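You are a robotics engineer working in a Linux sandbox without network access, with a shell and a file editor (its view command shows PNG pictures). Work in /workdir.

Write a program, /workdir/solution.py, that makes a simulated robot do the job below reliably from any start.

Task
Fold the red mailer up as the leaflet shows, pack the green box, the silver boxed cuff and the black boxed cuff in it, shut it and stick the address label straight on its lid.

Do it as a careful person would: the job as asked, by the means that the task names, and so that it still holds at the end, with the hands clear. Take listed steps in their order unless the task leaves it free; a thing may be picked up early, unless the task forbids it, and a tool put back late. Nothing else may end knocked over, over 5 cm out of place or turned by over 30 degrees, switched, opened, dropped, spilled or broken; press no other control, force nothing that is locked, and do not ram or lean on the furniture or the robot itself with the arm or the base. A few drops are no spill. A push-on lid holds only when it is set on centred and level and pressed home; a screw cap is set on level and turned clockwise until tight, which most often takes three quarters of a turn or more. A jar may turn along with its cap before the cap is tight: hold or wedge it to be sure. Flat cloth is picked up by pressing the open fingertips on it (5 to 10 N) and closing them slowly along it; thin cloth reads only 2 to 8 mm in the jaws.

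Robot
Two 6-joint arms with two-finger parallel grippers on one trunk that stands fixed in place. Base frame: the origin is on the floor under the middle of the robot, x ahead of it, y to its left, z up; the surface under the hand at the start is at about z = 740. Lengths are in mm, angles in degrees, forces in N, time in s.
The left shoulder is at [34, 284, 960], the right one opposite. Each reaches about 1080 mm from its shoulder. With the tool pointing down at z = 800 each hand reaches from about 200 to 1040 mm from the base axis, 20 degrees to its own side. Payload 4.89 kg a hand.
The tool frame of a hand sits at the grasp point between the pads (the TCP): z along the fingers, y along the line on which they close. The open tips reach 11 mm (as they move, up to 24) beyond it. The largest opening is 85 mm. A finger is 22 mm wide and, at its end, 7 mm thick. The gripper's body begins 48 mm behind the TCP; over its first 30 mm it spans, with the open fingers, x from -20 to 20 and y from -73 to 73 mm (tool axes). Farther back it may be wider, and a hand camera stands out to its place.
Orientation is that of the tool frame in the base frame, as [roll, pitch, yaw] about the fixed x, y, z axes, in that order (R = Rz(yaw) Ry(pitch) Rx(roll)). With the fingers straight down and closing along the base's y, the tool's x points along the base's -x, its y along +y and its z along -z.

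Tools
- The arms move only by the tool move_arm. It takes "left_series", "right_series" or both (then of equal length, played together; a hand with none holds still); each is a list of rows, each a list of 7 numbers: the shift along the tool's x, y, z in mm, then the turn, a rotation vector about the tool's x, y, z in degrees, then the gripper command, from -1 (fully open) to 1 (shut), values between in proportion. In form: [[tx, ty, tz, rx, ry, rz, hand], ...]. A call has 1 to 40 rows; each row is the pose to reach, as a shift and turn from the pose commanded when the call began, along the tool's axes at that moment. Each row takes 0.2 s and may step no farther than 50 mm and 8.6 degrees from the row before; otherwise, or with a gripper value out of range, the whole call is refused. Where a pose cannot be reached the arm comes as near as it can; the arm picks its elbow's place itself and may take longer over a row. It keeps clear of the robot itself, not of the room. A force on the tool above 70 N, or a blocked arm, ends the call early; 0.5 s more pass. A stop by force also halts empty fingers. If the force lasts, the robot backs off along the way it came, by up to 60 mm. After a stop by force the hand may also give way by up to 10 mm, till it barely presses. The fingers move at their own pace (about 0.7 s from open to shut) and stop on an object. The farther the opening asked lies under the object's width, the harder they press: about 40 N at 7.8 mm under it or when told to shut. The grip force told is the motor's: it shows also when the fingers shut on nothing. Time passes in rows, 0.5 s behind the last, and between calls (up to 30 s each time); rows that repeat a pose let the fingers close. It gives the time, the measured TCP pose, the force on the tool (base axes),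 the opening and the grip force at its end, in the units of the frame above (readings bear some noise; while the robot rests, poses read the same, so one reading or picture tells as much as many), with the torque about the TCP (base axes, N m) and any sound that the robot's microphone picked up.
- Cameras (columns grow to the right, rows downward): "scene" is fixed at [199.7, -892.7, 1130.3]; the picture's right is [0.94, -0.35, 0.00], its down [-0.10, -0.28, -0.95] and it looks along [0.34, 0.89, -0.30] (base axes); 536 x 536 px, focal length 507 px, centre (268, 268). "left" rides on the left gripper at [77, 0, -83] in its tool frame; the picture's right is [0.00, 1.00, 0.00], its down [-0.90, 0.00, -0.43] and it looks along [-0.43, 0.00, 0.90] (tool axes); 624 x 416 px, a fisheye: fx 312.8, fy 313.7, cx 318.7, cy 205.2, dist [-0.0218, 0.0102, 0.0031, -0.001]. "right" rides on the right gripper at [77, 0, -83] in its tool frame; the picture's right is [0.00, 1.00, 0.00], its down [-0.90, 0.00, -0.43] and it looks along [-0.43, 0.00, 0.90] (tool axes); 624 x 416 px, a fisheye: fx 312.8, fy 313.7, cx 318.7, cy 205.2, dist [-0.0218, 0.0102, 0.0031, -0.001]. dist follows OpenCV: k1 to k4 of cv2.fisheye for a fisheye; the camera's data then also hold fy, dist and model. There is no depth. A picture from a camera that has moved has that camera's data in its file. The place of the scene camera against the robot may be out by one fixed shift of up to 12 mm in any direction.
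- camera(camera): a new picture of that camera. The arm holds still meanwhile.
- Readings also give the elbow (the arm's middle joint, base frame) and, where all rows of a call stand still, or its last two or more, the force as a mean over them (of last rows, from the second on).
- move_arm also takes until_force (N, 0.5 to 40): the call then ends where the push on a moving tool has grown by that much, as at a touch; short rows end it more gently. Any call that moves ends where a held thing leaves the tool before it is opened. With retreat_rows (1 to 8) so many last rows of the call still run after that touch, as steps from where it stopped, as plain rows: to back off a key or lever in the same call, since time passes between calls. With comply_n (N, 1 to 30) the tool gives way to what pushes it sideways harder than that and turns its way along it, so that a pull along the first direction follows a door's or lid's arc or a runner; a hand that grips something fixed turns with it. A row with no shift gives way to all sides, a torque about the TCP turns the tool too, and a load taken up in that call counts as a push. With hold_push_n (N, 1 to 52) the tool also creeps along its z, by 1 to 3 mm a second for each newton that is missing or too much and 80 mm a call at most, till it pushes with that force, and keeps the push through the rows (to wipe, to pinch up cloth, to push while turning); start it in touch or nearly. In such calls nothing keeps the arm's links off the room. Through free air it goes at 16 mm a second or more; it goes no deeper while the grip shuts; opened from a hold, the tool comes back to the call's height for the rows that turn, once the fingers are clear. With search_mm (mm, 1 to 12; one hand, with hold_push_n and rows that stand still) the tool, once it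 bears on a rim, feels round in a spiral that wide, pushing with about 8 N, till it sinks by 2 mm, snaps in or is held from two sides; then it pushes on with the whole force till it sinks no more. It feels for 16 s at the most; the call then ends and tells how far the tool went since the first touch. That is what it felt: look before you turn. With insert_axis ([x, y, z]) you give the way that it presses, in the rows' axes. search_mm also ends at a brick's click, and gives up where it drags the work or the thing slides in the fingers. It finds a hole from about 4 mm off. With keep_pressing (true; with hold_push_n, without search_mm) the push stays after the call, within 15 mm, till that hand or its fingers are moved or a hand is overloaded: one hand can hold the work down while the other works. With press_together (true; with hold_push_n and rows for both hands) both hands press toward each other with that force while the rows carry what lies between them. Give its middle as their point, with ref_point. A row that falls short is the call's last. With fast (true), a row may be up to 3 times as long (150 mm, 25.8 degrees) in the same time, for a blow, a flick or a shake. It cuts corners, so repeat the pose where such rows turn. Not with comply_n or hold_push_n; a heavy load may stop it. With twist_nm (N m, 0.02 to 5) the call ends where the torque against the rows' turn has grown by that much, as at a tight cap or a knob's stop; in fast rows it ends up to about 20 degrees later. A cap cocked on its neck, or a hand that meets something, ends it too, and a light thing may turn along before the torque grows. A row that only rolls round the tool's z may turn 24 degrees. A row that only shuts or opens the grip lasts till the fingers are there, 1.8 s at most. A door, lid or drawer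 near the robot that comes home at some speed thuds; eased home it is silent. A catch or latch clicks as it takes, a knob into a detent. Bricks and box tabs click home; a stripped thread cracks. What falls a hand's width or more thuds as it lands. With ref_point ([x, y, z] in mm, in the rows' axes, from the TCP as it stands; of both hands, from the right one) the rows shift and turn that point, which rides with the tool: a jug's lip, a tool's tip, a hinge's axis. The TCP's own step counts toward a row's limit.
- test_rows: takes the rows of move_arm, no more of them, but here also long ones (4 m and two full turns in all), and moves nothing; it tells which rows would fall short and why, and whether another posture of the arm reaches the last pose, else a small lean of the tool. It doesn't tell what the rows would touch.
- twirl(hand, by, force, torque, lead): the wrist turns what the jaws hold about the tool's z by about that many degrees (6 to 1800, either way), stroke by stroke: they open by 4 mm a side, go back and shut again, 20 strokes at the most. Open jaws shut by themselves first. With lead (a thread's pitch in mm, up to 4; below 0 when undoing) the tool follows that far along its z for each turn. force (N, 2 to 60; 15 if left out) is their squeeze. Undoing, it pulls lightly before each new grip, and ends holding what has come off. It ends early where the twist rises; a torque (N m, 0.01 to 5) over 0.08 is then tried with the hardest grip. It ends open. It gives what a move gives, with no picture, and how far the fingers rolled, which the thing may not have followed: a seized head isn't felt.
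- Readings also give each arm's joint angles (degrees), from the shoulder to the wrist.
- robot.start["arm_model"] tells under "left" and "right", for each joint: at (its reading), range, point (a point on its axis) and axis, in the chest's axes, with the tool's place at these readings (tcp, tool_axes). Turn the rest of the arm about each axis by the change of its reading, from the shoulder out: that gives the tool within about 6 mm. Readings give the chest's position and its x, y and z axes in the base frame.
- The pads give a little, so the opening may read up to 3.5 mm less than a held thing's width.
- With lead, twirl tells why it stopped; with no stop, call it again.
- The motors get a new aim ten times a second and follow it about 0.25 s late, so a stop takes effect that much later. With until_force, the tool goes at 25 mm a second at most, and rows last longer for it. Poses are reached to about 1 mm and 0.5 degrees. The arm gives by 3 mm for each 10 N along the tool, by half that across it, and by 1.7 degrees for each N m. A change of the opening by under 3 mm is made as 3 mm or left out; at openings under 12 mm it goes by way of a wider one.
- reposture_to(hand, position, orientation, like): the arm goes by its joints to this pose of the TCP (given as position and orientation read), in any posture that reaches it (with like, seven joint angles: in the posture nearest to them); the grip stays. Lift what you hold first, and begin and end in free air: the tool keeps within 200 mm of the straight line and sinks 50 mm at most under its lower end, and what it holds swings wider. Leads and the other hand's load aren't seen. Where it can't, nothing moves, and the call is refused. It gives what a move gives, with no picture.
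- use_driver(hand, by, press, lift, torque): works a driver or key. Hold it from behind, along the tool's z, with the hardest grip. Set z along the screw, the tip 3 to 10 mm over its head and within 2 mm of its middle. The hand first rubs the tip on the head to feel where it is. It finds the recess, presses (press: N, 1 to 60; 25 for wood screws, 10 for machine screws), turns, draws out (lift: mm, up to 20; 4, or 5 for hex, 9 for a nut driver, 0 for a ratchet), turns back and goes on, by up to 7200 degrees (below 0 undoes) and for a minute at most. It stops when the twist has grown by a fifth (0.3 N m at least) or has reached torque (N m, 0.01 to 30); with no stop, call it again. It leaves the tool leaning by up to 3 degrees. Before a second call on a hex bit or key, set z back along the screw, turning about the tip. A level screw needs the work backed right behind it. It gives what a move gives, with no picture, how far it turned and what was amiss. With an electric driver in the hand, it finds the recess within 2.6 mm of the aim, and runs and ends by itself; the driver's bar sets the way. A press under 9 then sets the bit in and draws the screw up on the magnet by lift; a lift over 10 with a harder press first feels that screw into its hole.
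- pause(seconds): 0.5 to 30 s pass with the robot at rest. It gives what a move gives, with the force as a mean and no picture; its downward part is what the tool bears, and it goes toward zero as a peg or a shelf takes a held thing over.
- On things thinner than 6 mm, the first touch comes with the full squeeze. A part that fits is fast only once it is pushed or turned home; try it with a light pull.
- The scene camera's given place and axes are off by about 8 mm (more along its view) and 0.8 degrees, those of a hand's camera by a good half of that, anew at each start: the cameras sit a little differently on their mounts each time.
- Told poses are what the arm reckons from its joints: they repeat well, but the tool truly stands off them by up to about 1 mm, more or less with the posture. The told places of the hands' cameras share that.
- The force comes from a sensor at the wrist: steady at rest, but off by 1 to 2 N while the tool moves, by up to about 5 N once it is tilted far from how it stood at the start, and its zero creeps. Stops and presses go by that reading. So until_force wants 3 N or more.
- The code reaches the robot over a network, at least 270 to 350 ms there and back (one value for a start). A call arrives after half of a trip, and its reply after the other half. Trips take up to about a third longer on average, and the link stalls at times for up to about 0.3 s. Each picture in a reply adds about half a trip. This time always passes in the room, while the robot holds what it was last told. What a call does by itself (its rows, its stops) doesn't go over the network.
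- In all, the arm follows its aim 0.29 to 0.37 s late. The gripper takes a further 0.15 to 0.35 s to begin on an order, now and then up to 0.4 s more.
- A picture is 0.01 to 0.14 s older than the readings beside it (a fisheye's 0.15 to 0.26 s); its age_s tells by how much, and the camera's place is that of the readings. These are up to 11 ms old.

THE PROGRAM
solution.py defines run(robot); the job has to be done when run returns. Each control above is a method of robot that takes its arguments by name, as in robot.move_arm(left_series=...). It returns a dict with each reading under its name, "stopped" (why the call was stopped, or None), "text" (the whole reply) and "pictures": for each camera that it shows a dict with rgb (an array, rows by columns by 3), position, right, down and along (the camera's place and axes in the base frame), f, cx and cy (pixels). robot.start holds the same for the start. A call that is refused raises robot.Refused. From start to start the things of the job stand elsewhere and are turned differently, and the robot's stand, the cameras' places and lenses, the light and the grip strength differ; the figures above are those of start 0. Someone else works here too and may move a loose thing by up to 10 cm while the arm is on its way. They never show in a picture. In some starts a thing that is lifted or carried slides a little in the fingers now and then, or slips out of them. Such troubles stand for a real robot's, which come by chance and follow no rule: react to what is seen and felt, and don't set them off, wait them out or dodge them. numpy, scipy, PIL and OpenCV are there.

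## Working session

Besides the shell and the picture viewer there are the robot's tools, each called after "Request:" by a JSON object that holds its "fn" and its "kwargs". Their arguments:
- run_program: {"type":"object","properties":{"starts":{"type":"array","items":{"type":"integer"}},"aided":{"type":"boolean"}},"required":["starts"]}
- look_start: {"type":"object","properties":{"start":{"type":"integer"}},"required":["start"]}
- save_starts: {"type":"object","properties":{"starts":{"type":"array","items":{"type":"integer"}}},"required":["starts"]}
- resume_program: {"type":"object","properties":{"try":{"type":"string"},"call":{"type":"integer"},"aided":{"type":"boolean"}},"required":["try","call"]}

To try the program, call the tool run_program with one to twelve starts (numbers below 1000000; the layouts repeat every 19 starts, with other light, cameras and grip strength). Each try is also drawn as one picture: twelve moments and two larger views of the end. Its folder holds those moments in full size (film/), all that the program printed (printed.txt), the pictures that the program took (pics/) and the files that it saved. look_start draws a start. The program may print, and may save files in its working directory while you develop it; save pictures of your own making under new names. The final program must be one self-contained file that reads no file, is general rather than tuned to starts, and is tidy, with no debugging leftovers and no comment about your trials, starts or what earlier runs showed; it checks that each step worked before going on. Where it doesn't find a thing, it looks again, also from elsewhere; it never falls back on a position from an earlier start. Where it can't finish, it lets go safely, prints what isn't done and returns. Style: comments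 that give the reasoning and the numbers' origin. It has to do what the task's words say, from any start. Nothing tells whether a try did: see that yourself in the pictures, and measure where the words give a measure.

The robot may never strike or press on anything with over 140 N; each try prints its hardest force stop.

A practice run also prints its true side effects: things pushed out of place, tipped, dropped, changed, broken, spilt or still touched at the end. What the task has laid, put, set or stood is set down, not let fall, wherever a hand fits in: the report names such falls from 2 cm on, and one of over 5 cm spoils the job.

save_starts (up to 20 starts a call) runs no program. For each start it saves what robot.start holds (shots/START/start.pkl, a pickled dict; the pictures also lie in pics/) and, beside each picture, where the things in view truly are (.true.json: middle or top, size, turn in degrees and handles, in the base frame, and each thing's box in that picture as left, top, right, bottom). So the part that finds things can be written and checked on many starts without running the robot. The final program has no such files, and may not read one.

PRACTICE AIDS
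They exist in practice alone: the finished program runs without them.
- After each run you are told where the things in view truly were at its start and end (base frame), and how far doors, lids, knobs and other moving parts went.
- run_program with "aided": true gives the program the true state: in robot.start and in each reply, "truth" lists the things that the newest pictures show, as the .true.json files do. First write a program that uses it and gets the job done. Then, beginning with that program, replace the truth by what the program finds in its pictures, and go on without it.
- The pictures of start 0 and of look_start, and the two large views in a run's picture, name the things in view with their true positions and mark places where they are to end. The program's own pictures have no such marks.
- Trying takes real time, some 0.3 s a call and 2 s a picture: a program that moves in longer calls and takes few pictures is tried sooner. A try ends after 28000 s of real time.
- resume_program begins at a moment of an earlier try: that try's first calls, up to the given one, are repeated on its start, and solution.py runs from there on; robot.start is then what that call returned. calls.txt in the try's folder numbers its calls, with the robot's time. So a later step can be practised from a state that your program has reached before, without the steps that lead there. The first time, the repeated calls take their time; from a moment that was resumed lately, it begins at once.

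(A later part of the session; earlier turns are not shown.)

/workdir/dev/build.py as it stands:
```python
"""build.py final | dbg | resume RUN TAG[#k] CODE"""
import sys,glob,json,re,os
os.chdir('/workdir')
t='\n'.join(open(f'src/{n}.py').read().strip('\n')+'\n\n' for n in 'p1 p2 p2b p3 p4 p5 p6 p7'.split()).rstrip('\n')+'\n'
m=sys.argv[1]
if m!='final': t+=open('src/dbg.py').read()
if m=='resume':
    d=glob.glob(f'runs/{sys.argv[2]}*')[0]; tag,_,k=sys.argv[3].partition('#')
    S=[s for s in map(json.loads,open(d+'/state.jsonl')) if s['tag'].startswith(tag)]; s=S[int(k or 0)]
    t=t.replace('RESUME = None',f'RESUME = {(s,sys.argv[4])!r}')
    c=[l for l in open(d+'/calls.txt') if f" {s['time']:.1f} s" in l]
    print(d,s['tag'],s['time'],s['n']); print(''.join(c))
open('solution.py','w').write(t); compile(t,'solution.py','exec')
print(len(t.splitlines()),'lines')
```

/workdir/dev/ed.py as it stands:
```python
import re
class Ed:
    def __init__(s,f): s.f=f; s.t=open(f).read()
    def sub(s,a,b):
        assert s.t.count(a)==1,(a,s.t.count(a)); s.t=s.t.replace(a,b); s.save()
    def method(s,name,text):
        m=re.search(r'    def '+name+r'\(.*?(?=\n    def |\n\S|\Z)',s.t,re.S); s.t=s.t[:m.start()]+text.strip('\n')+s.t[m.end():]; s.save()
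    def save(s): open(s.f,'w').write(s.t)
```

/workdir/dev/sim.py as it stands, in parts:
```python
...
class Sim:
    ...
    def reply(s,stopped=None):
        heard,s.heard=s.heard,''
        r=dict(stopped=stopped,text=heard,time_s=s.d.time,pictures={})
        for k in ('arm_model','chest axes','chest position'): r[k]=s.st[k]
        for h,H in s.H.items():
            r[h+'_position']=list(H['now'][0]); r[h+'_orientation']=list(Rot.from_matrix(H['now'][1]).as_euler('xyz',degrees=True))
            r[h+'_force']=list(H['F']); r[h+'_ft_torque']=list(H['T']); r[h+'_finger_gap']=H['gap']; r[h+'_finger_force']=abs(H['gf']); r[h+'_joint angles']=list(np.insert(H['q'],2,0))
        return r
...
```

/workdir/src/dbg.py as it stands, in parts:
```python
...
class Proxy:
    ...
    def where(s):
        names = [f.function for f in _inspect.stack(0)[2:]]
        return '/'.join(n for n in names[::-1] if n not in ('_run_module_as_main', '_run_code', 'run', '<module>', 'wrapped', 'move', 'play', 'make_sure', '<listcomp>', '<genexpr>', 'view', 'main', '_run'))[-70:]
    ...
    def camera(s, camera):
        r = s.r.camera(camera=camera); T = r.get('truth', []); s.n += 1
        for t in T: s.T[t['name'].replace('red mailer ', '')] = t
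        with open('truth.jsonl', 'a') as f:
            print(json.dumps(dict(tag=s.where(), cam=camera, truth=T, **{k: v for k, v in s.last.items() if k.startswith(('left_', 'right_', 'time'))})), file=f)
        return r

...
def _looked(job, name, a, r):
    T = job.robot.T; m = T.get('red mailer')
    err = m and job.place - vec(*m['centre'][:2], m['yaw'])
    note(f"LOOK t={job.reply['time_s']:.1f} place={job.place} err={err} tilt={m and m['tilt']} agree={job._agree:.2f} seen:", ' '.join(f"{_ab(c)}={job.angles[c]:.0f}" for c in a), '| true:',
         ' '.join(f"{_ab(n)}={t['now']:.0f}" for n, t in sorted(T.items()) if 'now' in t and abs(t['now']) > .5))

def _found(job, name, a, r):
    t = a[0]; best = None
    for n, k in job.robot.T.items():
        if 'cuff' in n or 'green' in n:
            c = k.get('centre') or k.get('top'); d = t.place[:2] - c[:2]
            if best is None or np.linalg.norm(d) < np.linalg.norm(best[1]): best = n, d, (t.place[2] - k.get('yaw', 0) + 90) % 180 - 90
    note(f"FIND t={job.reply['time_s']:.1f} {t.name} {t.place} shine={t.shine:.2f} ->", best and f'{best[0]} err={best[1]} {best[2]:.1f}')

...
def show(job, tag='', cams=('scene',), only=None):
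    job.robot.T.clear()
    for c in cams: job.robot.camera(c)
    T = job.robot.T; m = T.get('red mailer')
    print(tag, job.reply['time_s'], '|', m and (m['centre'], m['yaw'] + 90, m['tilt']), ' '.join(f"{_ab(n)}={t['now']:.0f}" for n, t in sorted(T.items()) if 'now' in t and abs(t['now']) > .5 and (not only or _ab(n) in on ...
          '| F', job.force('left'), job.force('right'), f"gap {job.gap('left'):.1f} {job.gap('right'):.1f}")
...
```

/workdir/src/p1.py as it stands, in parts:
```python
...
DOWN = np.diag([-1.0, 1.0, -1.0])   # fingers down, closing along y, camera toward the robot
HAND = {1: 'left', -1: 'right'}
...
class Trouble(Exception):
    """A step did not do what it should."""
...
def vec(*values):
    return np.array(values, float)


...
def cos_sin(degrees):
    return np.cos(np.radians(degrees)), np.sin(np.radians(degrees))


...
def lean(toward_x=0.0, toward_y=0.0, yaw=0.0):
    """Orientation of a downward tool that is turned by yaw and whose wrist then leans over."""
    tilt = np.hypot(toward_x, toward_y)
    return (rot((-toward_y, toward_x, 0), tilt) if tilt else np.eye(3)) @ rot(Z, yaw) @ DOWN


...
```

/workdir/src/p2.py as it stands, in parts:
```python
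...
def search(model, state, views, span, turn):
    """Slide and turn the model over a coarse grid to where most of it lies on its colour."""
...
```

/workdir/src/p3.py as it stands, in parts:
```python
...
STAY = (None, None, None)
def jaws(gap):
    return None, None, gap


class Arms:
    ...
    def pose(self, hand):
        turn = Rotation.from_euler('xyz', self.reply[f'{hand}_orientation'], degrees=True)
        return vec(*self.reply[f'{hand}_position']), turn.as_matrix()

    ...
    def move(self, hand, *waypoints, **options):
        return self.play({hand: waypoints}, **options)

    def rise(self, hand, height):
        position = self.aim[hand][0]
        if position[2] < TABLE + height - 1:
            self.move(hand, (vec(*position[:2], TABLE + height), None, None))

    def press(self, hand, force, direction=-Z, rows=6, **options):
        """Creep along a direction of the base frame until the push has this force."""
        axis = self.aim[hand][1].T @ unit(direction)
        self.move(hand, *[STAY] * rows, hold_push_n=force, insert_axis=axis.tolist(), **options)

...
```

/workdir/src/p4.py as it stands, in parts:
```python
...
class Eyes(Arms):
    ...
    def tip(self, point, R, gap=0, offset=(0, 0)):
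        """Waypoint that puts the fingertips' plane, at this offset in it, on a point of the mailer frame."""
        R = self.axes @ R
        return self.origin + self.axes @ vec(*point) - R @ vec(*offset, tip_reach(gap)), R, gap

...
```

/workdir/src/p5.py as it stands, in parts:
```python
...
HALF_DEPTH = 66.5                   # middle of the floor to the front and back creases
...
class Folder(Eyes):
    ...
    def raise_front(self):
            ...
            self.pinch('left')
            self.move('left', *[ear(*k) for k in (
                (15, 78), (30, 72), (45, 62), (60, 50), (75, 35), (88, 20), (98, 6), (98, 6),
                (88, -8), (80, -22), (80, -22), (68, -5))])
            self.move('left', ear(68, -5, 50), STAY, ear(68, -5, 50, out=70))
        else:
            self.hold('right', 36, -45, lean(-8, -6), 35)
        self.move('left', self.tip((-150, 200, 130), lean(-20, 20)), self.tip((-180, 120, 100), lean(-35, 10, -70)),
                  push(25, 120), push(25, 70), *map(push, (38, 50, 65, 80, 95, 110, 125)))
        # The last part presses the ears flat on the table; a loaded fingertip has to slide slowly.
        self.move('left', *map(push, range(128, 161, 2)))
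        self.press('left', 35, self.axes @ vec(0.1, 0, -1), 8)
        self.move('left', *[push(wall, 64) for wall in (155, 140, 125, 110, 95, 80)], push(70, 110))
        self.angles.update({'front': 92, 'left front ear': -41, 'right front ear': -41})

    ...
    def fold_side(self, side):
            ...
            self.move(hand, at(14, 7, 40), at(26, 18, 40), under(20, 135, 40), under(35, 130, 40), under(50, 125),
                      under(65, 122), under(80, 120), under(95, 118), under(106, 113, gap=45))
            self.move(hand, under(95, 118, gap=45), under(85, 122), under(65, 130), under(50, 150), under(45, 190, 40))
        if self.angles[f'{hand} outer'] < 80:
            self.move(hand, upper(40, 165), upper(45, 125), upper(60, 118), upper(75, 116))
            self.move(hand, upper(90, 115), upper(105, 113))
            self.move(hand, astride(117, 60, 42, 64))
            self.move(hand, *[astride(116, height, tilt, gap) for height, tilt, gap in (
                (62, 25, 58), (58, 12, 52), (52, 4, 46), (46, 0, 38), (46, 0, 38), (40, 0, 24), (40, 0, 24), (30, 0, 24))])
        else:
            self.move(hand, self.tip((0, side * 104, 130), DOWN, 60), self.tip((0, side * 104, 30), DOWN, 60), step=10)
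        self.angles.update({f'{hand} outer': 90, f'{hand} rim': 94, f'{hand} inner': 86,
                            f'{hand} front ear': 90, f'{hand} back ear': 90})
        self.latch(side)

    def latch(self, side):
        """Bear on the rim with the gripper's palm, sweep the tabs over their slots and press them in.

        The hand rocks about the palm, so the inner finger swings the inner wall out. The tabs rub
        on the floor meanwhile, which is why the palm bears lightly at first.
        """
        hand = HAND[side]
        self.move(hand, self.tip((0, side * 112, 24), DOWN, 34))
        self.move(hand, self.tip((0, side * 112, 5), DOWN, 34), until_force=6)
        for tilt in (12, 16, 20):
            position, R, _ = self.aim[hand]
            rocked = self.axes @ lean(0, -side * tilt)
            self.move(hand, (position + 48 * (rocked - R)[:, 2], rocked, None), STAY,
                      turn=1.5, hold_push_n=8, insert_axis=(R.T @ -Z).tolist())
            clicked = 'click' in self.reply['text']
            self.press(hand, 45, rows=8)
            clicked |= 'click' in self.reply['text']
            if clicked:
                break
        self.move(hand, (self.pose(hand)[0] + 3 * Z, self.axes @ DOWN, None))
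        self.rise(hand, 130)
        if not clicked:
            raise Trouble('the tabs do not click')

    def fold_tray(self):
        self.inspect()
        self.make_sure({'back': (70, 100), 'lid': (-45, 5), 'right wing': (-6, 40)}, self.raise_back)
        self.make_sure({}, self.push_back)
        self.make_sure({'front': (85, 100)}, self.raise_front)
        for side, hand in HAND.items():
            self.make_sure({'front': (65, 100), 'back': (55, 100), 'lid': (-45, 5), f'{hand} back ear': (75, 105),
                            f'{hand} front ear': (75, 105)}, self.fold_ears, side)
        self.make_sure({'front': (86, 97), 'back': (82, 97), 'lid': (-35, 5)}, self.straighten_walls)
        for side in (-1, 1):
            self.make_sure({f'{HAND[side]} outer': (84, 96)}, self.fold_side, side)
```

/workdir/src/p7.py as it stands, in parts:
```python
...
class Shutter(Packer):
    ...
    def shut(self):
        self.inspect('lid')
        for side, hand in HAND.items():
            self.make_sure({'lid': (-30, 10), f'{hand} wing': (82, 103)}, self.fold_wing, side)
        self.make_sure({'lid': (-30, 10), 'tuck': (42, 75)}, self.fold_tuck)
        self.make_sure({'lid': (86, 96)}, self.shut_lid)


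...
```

```bash
cd /workdir && python - <<'EOF'
import sys; sys.path.insert(0,'dev')
from ed import Ed
e=Ed('src/p5.py')
e.method('latch','''
    def latch(self, side):
        """Close the jaws on the double wall, with the palm on its rim, until the tabs click home.

        The tabs rub on the floor before they reach their slots, and jam if the finger bears them
        down. So the hand rises while it swings the inner wall out, and goes down only afterward.
        """
        hand = HAND[side]
        self.move(hand, *[self.tip((0, side * 116.5, height), DOWN, gap, (0, side * gap / 2)) for height, gap in (
            (26, 38), (28, 30), (30, 24), (32, 19), (34, 15), (34, 15))], step=5)
        self.move(hand, self.tip((0, side * 109.5, 6), DOWN, 15), step=5)
        self.move(hand, jaws(0))
        heard = self.reply['text']
        self.press(hand, 45, rows=8)
        heard += self.reply['text']
        self.move(hand, (*self.pose(hand), None))
        self.move(hand, jaws(30), STAY)
        self.rise(hand, 130)
        if 'click' not in heard:
            raise Trouble('the tabs do not click')
''')
e.sub("(62, 25, 58), (58, 12, 52), (52, 4, 46), (46, 0, 38), (46, 0, 38), (40, 0, 24), (40, 0, 24), (30, 0, 24))])","(62, 25, 58), (58, 12, 52), (52, 4, 46), (46, 0, 38), (46, 0, 38))])")
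EOF
cat > /tmp/c.py <<'EOF'
def push(wall, radius=62):
    c, s = cos_sin(wall)
    R = lean(-np.interp(wall, (120, 170), (42, 25)), np.interp(wall, (90, 150), (0, 15)), -90)
    return job.tip((-HALF_DEPTH - radius * c - 1.5 * s, 60, 1.5 + radius * s - 1.5 * c), R, 0, (0, 7))
job.place=vec(499.6,-169.5,-0.1)
job.move('left', job.tip((-150, 200, 130), lean(-20, 20)), job.tip((-180, 120, 100), lean(-35, 10, -70)), push(25, 120), push(25, 70), *map(push, (38, 50, 65, 80)))
show(job,'80',('scene','right','left'))
for a in (87,95,102,110,118,125):
    job.move('left',push(a)); show(job,a,('scene','right','left'))
EOF
python dev/build.py resume 072_start9 'raise_front' "$(cat /tmp/c.py)"
```

```text
runs/072_start9 raise_front  198.8 136
133 198.8 s move_arm

1686 lines
```

Request:
{"fn": "resume_program", "kwargs": {"try": "072_start9", "call": 171, "aided": true}}

```text
start 9: the program ran to its end; ended at 279 s after 28 calls; force stops 0; side effects: po mailer is still touched; po mailer front is still touched; picture: runs/076_start9/film.png
truly, at the start (base frame, mm): red mailer middle [384.0, -27.0, 741.0], turned -95.0 degrees; green box middle [304.0, 323.0, 751.0], turned -159.0 degrees; red mailer inside top [388.0, -28.0, 743.0], turned -95.0 degrees; boxed cuff middle [571.0, -386.0, 774.0], turned 15.0 degrees; boxed cuff middle [318.0, -380.0, 774.0], turned -151.0 degrees; address label middle [547.0, 261.0, 815.0], turned -72.0 degrees; label feeder middle [579.0, 270.0, 777.0], turned -72.0 degrees; red mailer left back ear middle [501.0, 103.0, 741.0], turned to 0.0 degrees (shut 90.0, open 0.0); red mailer left lid wing middle [606.0, 85.0, 741.0], turned to 0.0 degrees (shut 90.0, open 0.0); red mailer left inner wall middle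 [405.0, 210.0, 741.0], turned to 0.0 degrees (shut 90.0, open 0.0); red mailer left wall top middle [402.0, 168.0, 741.0], turned to 0.0 degrees (shut 90.0, open 0.0); red mailer left outer wall middle [398.0, 125.0, 741.0], turned to -0.0 degrees (shut 90.0, open 0.0); red mailer lid middle [593.0, -47.0, 741.0], turned to -0.0 degrees (shut 90.0, open 0.0); red mailer back wall middle [490.0, -37.0, 741.0], turned to -0.0 degrees (shut 90.0, open 0.0); red mailer right lid wing middle [582.0, -178.0, 741.0], turned to 0.0 degrees (shut 90.0, open 0.0); red mailer tuck flap middle [694.0, -56.0, 741.0], turned to -0.0 degrees (shut 90.0, open 0.0)
truly, at the end (base frame, mm): red mailer middle [501.0, -170.0, 741.0], turned -91.0 degrees; green box middle [304.0, 323.0, 751.0], turned -159.0 degrees; boxed cuff middle [681.0, -630.0, 774.0], turned 0.0 degrees; boxed cuff middle [540.0, -630.0, 774.0], turned 180.0 degrees; address label middle [547.0, 261.0, 815.0], turned -72.0 degrees; red mailer back wall middle [574.0, -170.0, 781.0], turned to 80.9 degrees (shut 90.0, open 0.0); red mailer front wall middle [455.0, -169.0, 775.0], turned to 120.8 degrees (shut 90.0, open 0.0); red mailer left front ear middle [456.0, -29.0, 774.0], turned to 0.4 degrees (shut 90.0, open 0.0); red mailer right back ear middle [588.0, -306.0, 777.0], turned to -31.1 degrees (shut 90.0, open 0.0); red mailer right outer wall middle [500.0, -323.0, 742.0], turned to 0.1 degrees (shut 90.0, open 0.0); red mailer right front ear middle [453.0, -309.0, 774.0], turned to 0.0 degrees (shut 90.0, open 0.0); red mailer left outer wall middle [503.0, -17.0, 742.0], turned to 0.4 degrees (shut 90.0, open 0.0); red mailer lid middle [620.0, -171.0, 871.0], turned to -27.9 degrees (shut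 90.0, open 0.0); red mailer right wall top middle [500.0, -365.0, 742.0], turned to -0.0 degrees (shut 90.0, open 0.0); red mailer left wall top middle [503.0, 26.0, 742.0], turned to 0.3 degrees (shut 90.0, open 0.0); red mailer right lid wing middle [617.0, -303.0, 872.0], turned to 3.0 degrees (shut 90.0, open 0.0)
truly, parts that move: red mailer left back ear turns from 90 (shut) to 0 (open) degrees: 0 at the start, -39.3 to 0 on the way, -30.6 at the end; red mailer left lid wing turns from 90 (shut) to 0 (open) degrees: 0 at the start, 0 to 0 on the way, 0 at the end; red mailer left inner wall turns from 90 (shut) to 0 (open) degrees: 0 at the start, 0 to 0 on the way, 0 at the end; red mailer left wall top turns from 90 (shut) to 0 (open) degrees: 0 at the start, 0 to 0.3 on the way, 0.3 at the end; red mailer left outer wall turns from 90 (shut) to 0 (open) degrees: -0 at the start, -0.2 to 0.4 on the way, 0.4 at the end; red mailer lid turns from 90 (shut) to 0 (open) degrees: -0 at the start, -59.9 to 0.1 on the way, -27.9 at the end; red mailer back wall turns from 90 (shut) to 0 (open) degrees: -0 at the start, -0 to 161.9 on the way, 80.9 at the end; red mailer right lid wing turns from 90 (shut) to 0 (open) degrees: 0 at the start, -12.2 to 79.3 on the way, 3 at the end
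80 262.4 | ([501.0, -170.0, 741.0], 0.0, 0) bw=81 fw=78 lfe=4 l=-28 rbe=-31 rlw=3 | F [-3.8  0.2 -0.6] [-5.  -0.2 34.1] gap 0.0 0.0
87 264.9 | ([501.0, -170.0, 741.0], 0.0, 0) bw=81 fw=85 lfe=4 l=-28 rbe=-31 rlw=3 | F [-4.2  0.  -0.4] [-5.2 -0.3 33.5] gap 0.0 0.0
95 267.5 | ([501.0, -170.0, 741.0], 0.0, 0) bw=81 fw=91 lfe=4 l=-28 rbe=-31 rlw=3 | F [-4.5  0.4  1.7] [-4.9  0.  34. ] gap 0.0 0.0
102 270.0 | ([501.0, -170.0, 741.0], 0.0, 0) bw=81 fw=97 lfe=4 l=-28 rbe=-31 rlw=3 | F [-5.1  0.3  2.7] [-4.8  0.  34.2] gap 0.0 0.0
110 272.6 | ([501.0, -170.0, 741.0], 0.0, 0) bw=81 fw=105 lfe=4 l=-28 rbe=-31 rlw=3 | F [-5.2 -1.   3.1] [-4.5  0.3 34.3] gap 0.0 0.0
118 275.1 | ([501.0, -170.0, 741.0], 0.0, 0) bw=81 fw=114 lfe=3 l=-28 rbe=-31 rlw=3 | F [-5.8  0.3  5.3] [-4.2 -0.2 33.4] gap 0.0 0.0
125 277.6 | ([501.0, -170.0, 741.0], -1.0, 0) bw=81 fw=121 l=-28 rbe=-31 rlw=3 | F [-3.6 -1.6  4.6] [-4.5 -0.2 33.8] gap 0.0 0.0
end 277.6 calls 28
```

```bash
cd /workdir && python - <<'EOF'
import sys; sys.path.insert(0,'dev')
from ed import Ed
e=Ed('src/p5.py')
e.sub('''push(25, 120), push(25, 70), *map(push, (38, 50, 65, 80, 95, 110, 125)))''','''push(25, 120), push(25, 70), *map(push, (38, 50, 60, *range(70, 126, 5))))''')
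e.sub("'back': (82, 97)","'back': (79, 97)")
e=Ed('src/p7.py')
e.sub("{'lid': (86, 96)}","{'lid': (86, 110)}")
e=Ed('src/dbg.py')
e.sub('''    T = job.robot.T; m = T.get('red mailer')
    err = m and job.place - vec(*m['centre'][:2], m['yaw'])''','''    T = dict(job.robot.T); m = T.get('red mailer'); job.robot.T.clear()
    err = m and job.place - vec(*m['centre'][:2], m['yaw'] + 90)''')
e.sub("for t in T: s.T[t['name'].replace('red mailer ', '')] = t","for t in T: s.T[t['name'].replace('red mailer ', '') + (str(t['centre']) if 'cuff' in t['name'] else '')] = t")
e.sub("best and f'{best[0]} err={best[1]} {best[2]:.1f}')","best and f'{best[0][:10]} err={best[1]} {best[2]:.1f}'); job.robot.T.clear()")
EOF
cat > dev/sumlog.py <<'EOF'
"""sumlog.py RUNGLOB: the worst vision errors and anything odd"""
import sys,glob,re,numpy as np
for d in sorted(glob.glob(f'/workdir/runs/{sys.argv[1]}*'),key=lambda d:(d.split('_start')[0],int(d.split('start')[-1]))):
    try: L=open(d+'/log.txt').read().splitlines()
    except FileNotFoundError: continue
    print('#',d.split('/')[-1]); step=''; worst=np.zeros(3); ag=1
    for l in L:
        if l.startswith('=='): step=l[3:].split(' t=')[0]
        if l.startswith('!!') or 'THUD' in l: print('  ',step,'|',l[:150])
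        if l.startswith('LOOK'):
            m=re.search(r'err=\[(.*?)\]',l); a=float(re.search(r'agree=([\d.]+)',l)[1]); ag=min(ag,a); t=re.search(r't=([\d.]+)',l)[1]
            if m:
                e=np.array(m[1].split(),float); e[2]=(e[2]+45)%90-45; worst=np.where(abs(e)>abs(worst),e,worst)
                if (abs(e)>(3,3,1.2)).any(): print('  ',step,t,'err',e,'agree',a)
            if a<.6: print('  ',step,t,'agree',a)
            seen=dict(re.findall(r'(\w+)=(-?\d+)',l.split('seen:')[1].split('|')[0])); true=dict(re.findall(r'(\w+)=(-?\d+)',l.split('true:')[1]))
            for k,v in seen.items():
                tk={'f':'fw','b':'bw','rw':'rlw','lw':'llw','t':'tf','ro':'row','lo':'low'}.get(k,k)
                if tk in true and abs(int(v)-int(true[tk]))>5: print('  ',step,t,k,v,'true',true[tk])
        if l.startswith('FIND'):
            m=re.search(r'err=\[(.*?)\] (\S+)',l)
            if m and (np.abs(np.array(m[1].split()+[m[2]],float))>(4,4,3)).any(): print('  ',step,'|',l[:130])
    print('   worst',worst,'agree',ag,'shine',[re.search(r'shine=(\S+)',l)[1] for l in L if l.startswith('FIND') and 'cuff' in l.split('->')[0]][:10])
    for l in L[::-1]:
        if l.startswith('LABEL'): print('  ',l[:130]); break
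EOF
python dev/sumlog.py 072 | grep -v "FIND.*cuff"; python dev/build.py dbg
```

```text
# 072_start0
   fold_ears 1 352.7 f 83 true 90
   fold_ears -1 407.2 b 69 true 82
   straighten_walls  451.8 f 92 true 82
   straighten_walls  451.8 b 84 true 70
   straighten_walls  451.8 l -16 true -30
   latch 1 | !! latch(1,): stopped in row 7 (right hand): the force on the tool passed its limit at 70 N (the readings are from after the stop); the commanded pose
   latch 1 | !! fold_side(1,): stopped in row 7 (right hand): the force on the tool passed its limit at 70 N (the readings are from after the stop); the commanded 
   worst [-1.3 -0.8  0.5] agree 0.67 shine ['0.92', '0.64', '0.94', '1.09', '0.85', '0.68', '0.62', '0.60', '0.89', '0.86']
   LABEL t=1139.5 label_on_lid [ 507.6 -100.7    2.9] true [('address label', [508.0, -100.0, 820.0], -88.0)]
# 072_start9
   raise_front  | !! raise_front(): stopped in row 35 (right hand): the force on the tool passed its limit at 70 N (the readings are from after the stop); the commanded
   raise_front  312.6 f 91 true 57
   fold_ears 1 381.8 f 83 true 90
   fold_ears -1 435.0 b 67 true 81
   straighten_walls  476.3 f 92 true 81
   straighten_walls  476.3 b 82 true 68
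   straighten_walls  476.3 l -16 true -28
   latch 1 | !! latch(1,): the tabs do not click
   latch 1 | !! fold_side(1,): the tabs do not click
   shut_lid  1045.2 l 99 true 91
   stick  1185.1 l 100 true 92
   worst [ 0.9  2.5 -0.6] agree 0.64 shine ['0.96', '0.54', '0.93', '0.90', '0.87', '0.53', '0.72', '0.56', '0.91', '0.89']
   LABEL t=1185.1 label_on_lid [ 505.4 -100.9    2.5] true [('address label', [506.0, -101.0, 820.0], -88.0)]
# 072_start14
   fold_ears 1 331.9 f 84 true 91
   fold_ears -1 385.2 b 67 true 81
   straighten_walls  428.8 f 92 true 82
   straighten_walls  428.8 b 83 true 69
   straighten_walls  428.8 l -15 true -30
   stick  1049.3 l 105 true 92
   worst [-2.1  2.5  0.6] agree 0.65 shine ['0.57', '1.15', '0.58', '0.75', '0.57', '0.98', '0.89', '0.90', '0.92', '0.87']
   LABEL t=1049.3 label_on_lid [ 501.7 -100.5    1.7] true [('address label', [503.0, -100.0, 820.0], -89.0)]
1686 lines
```

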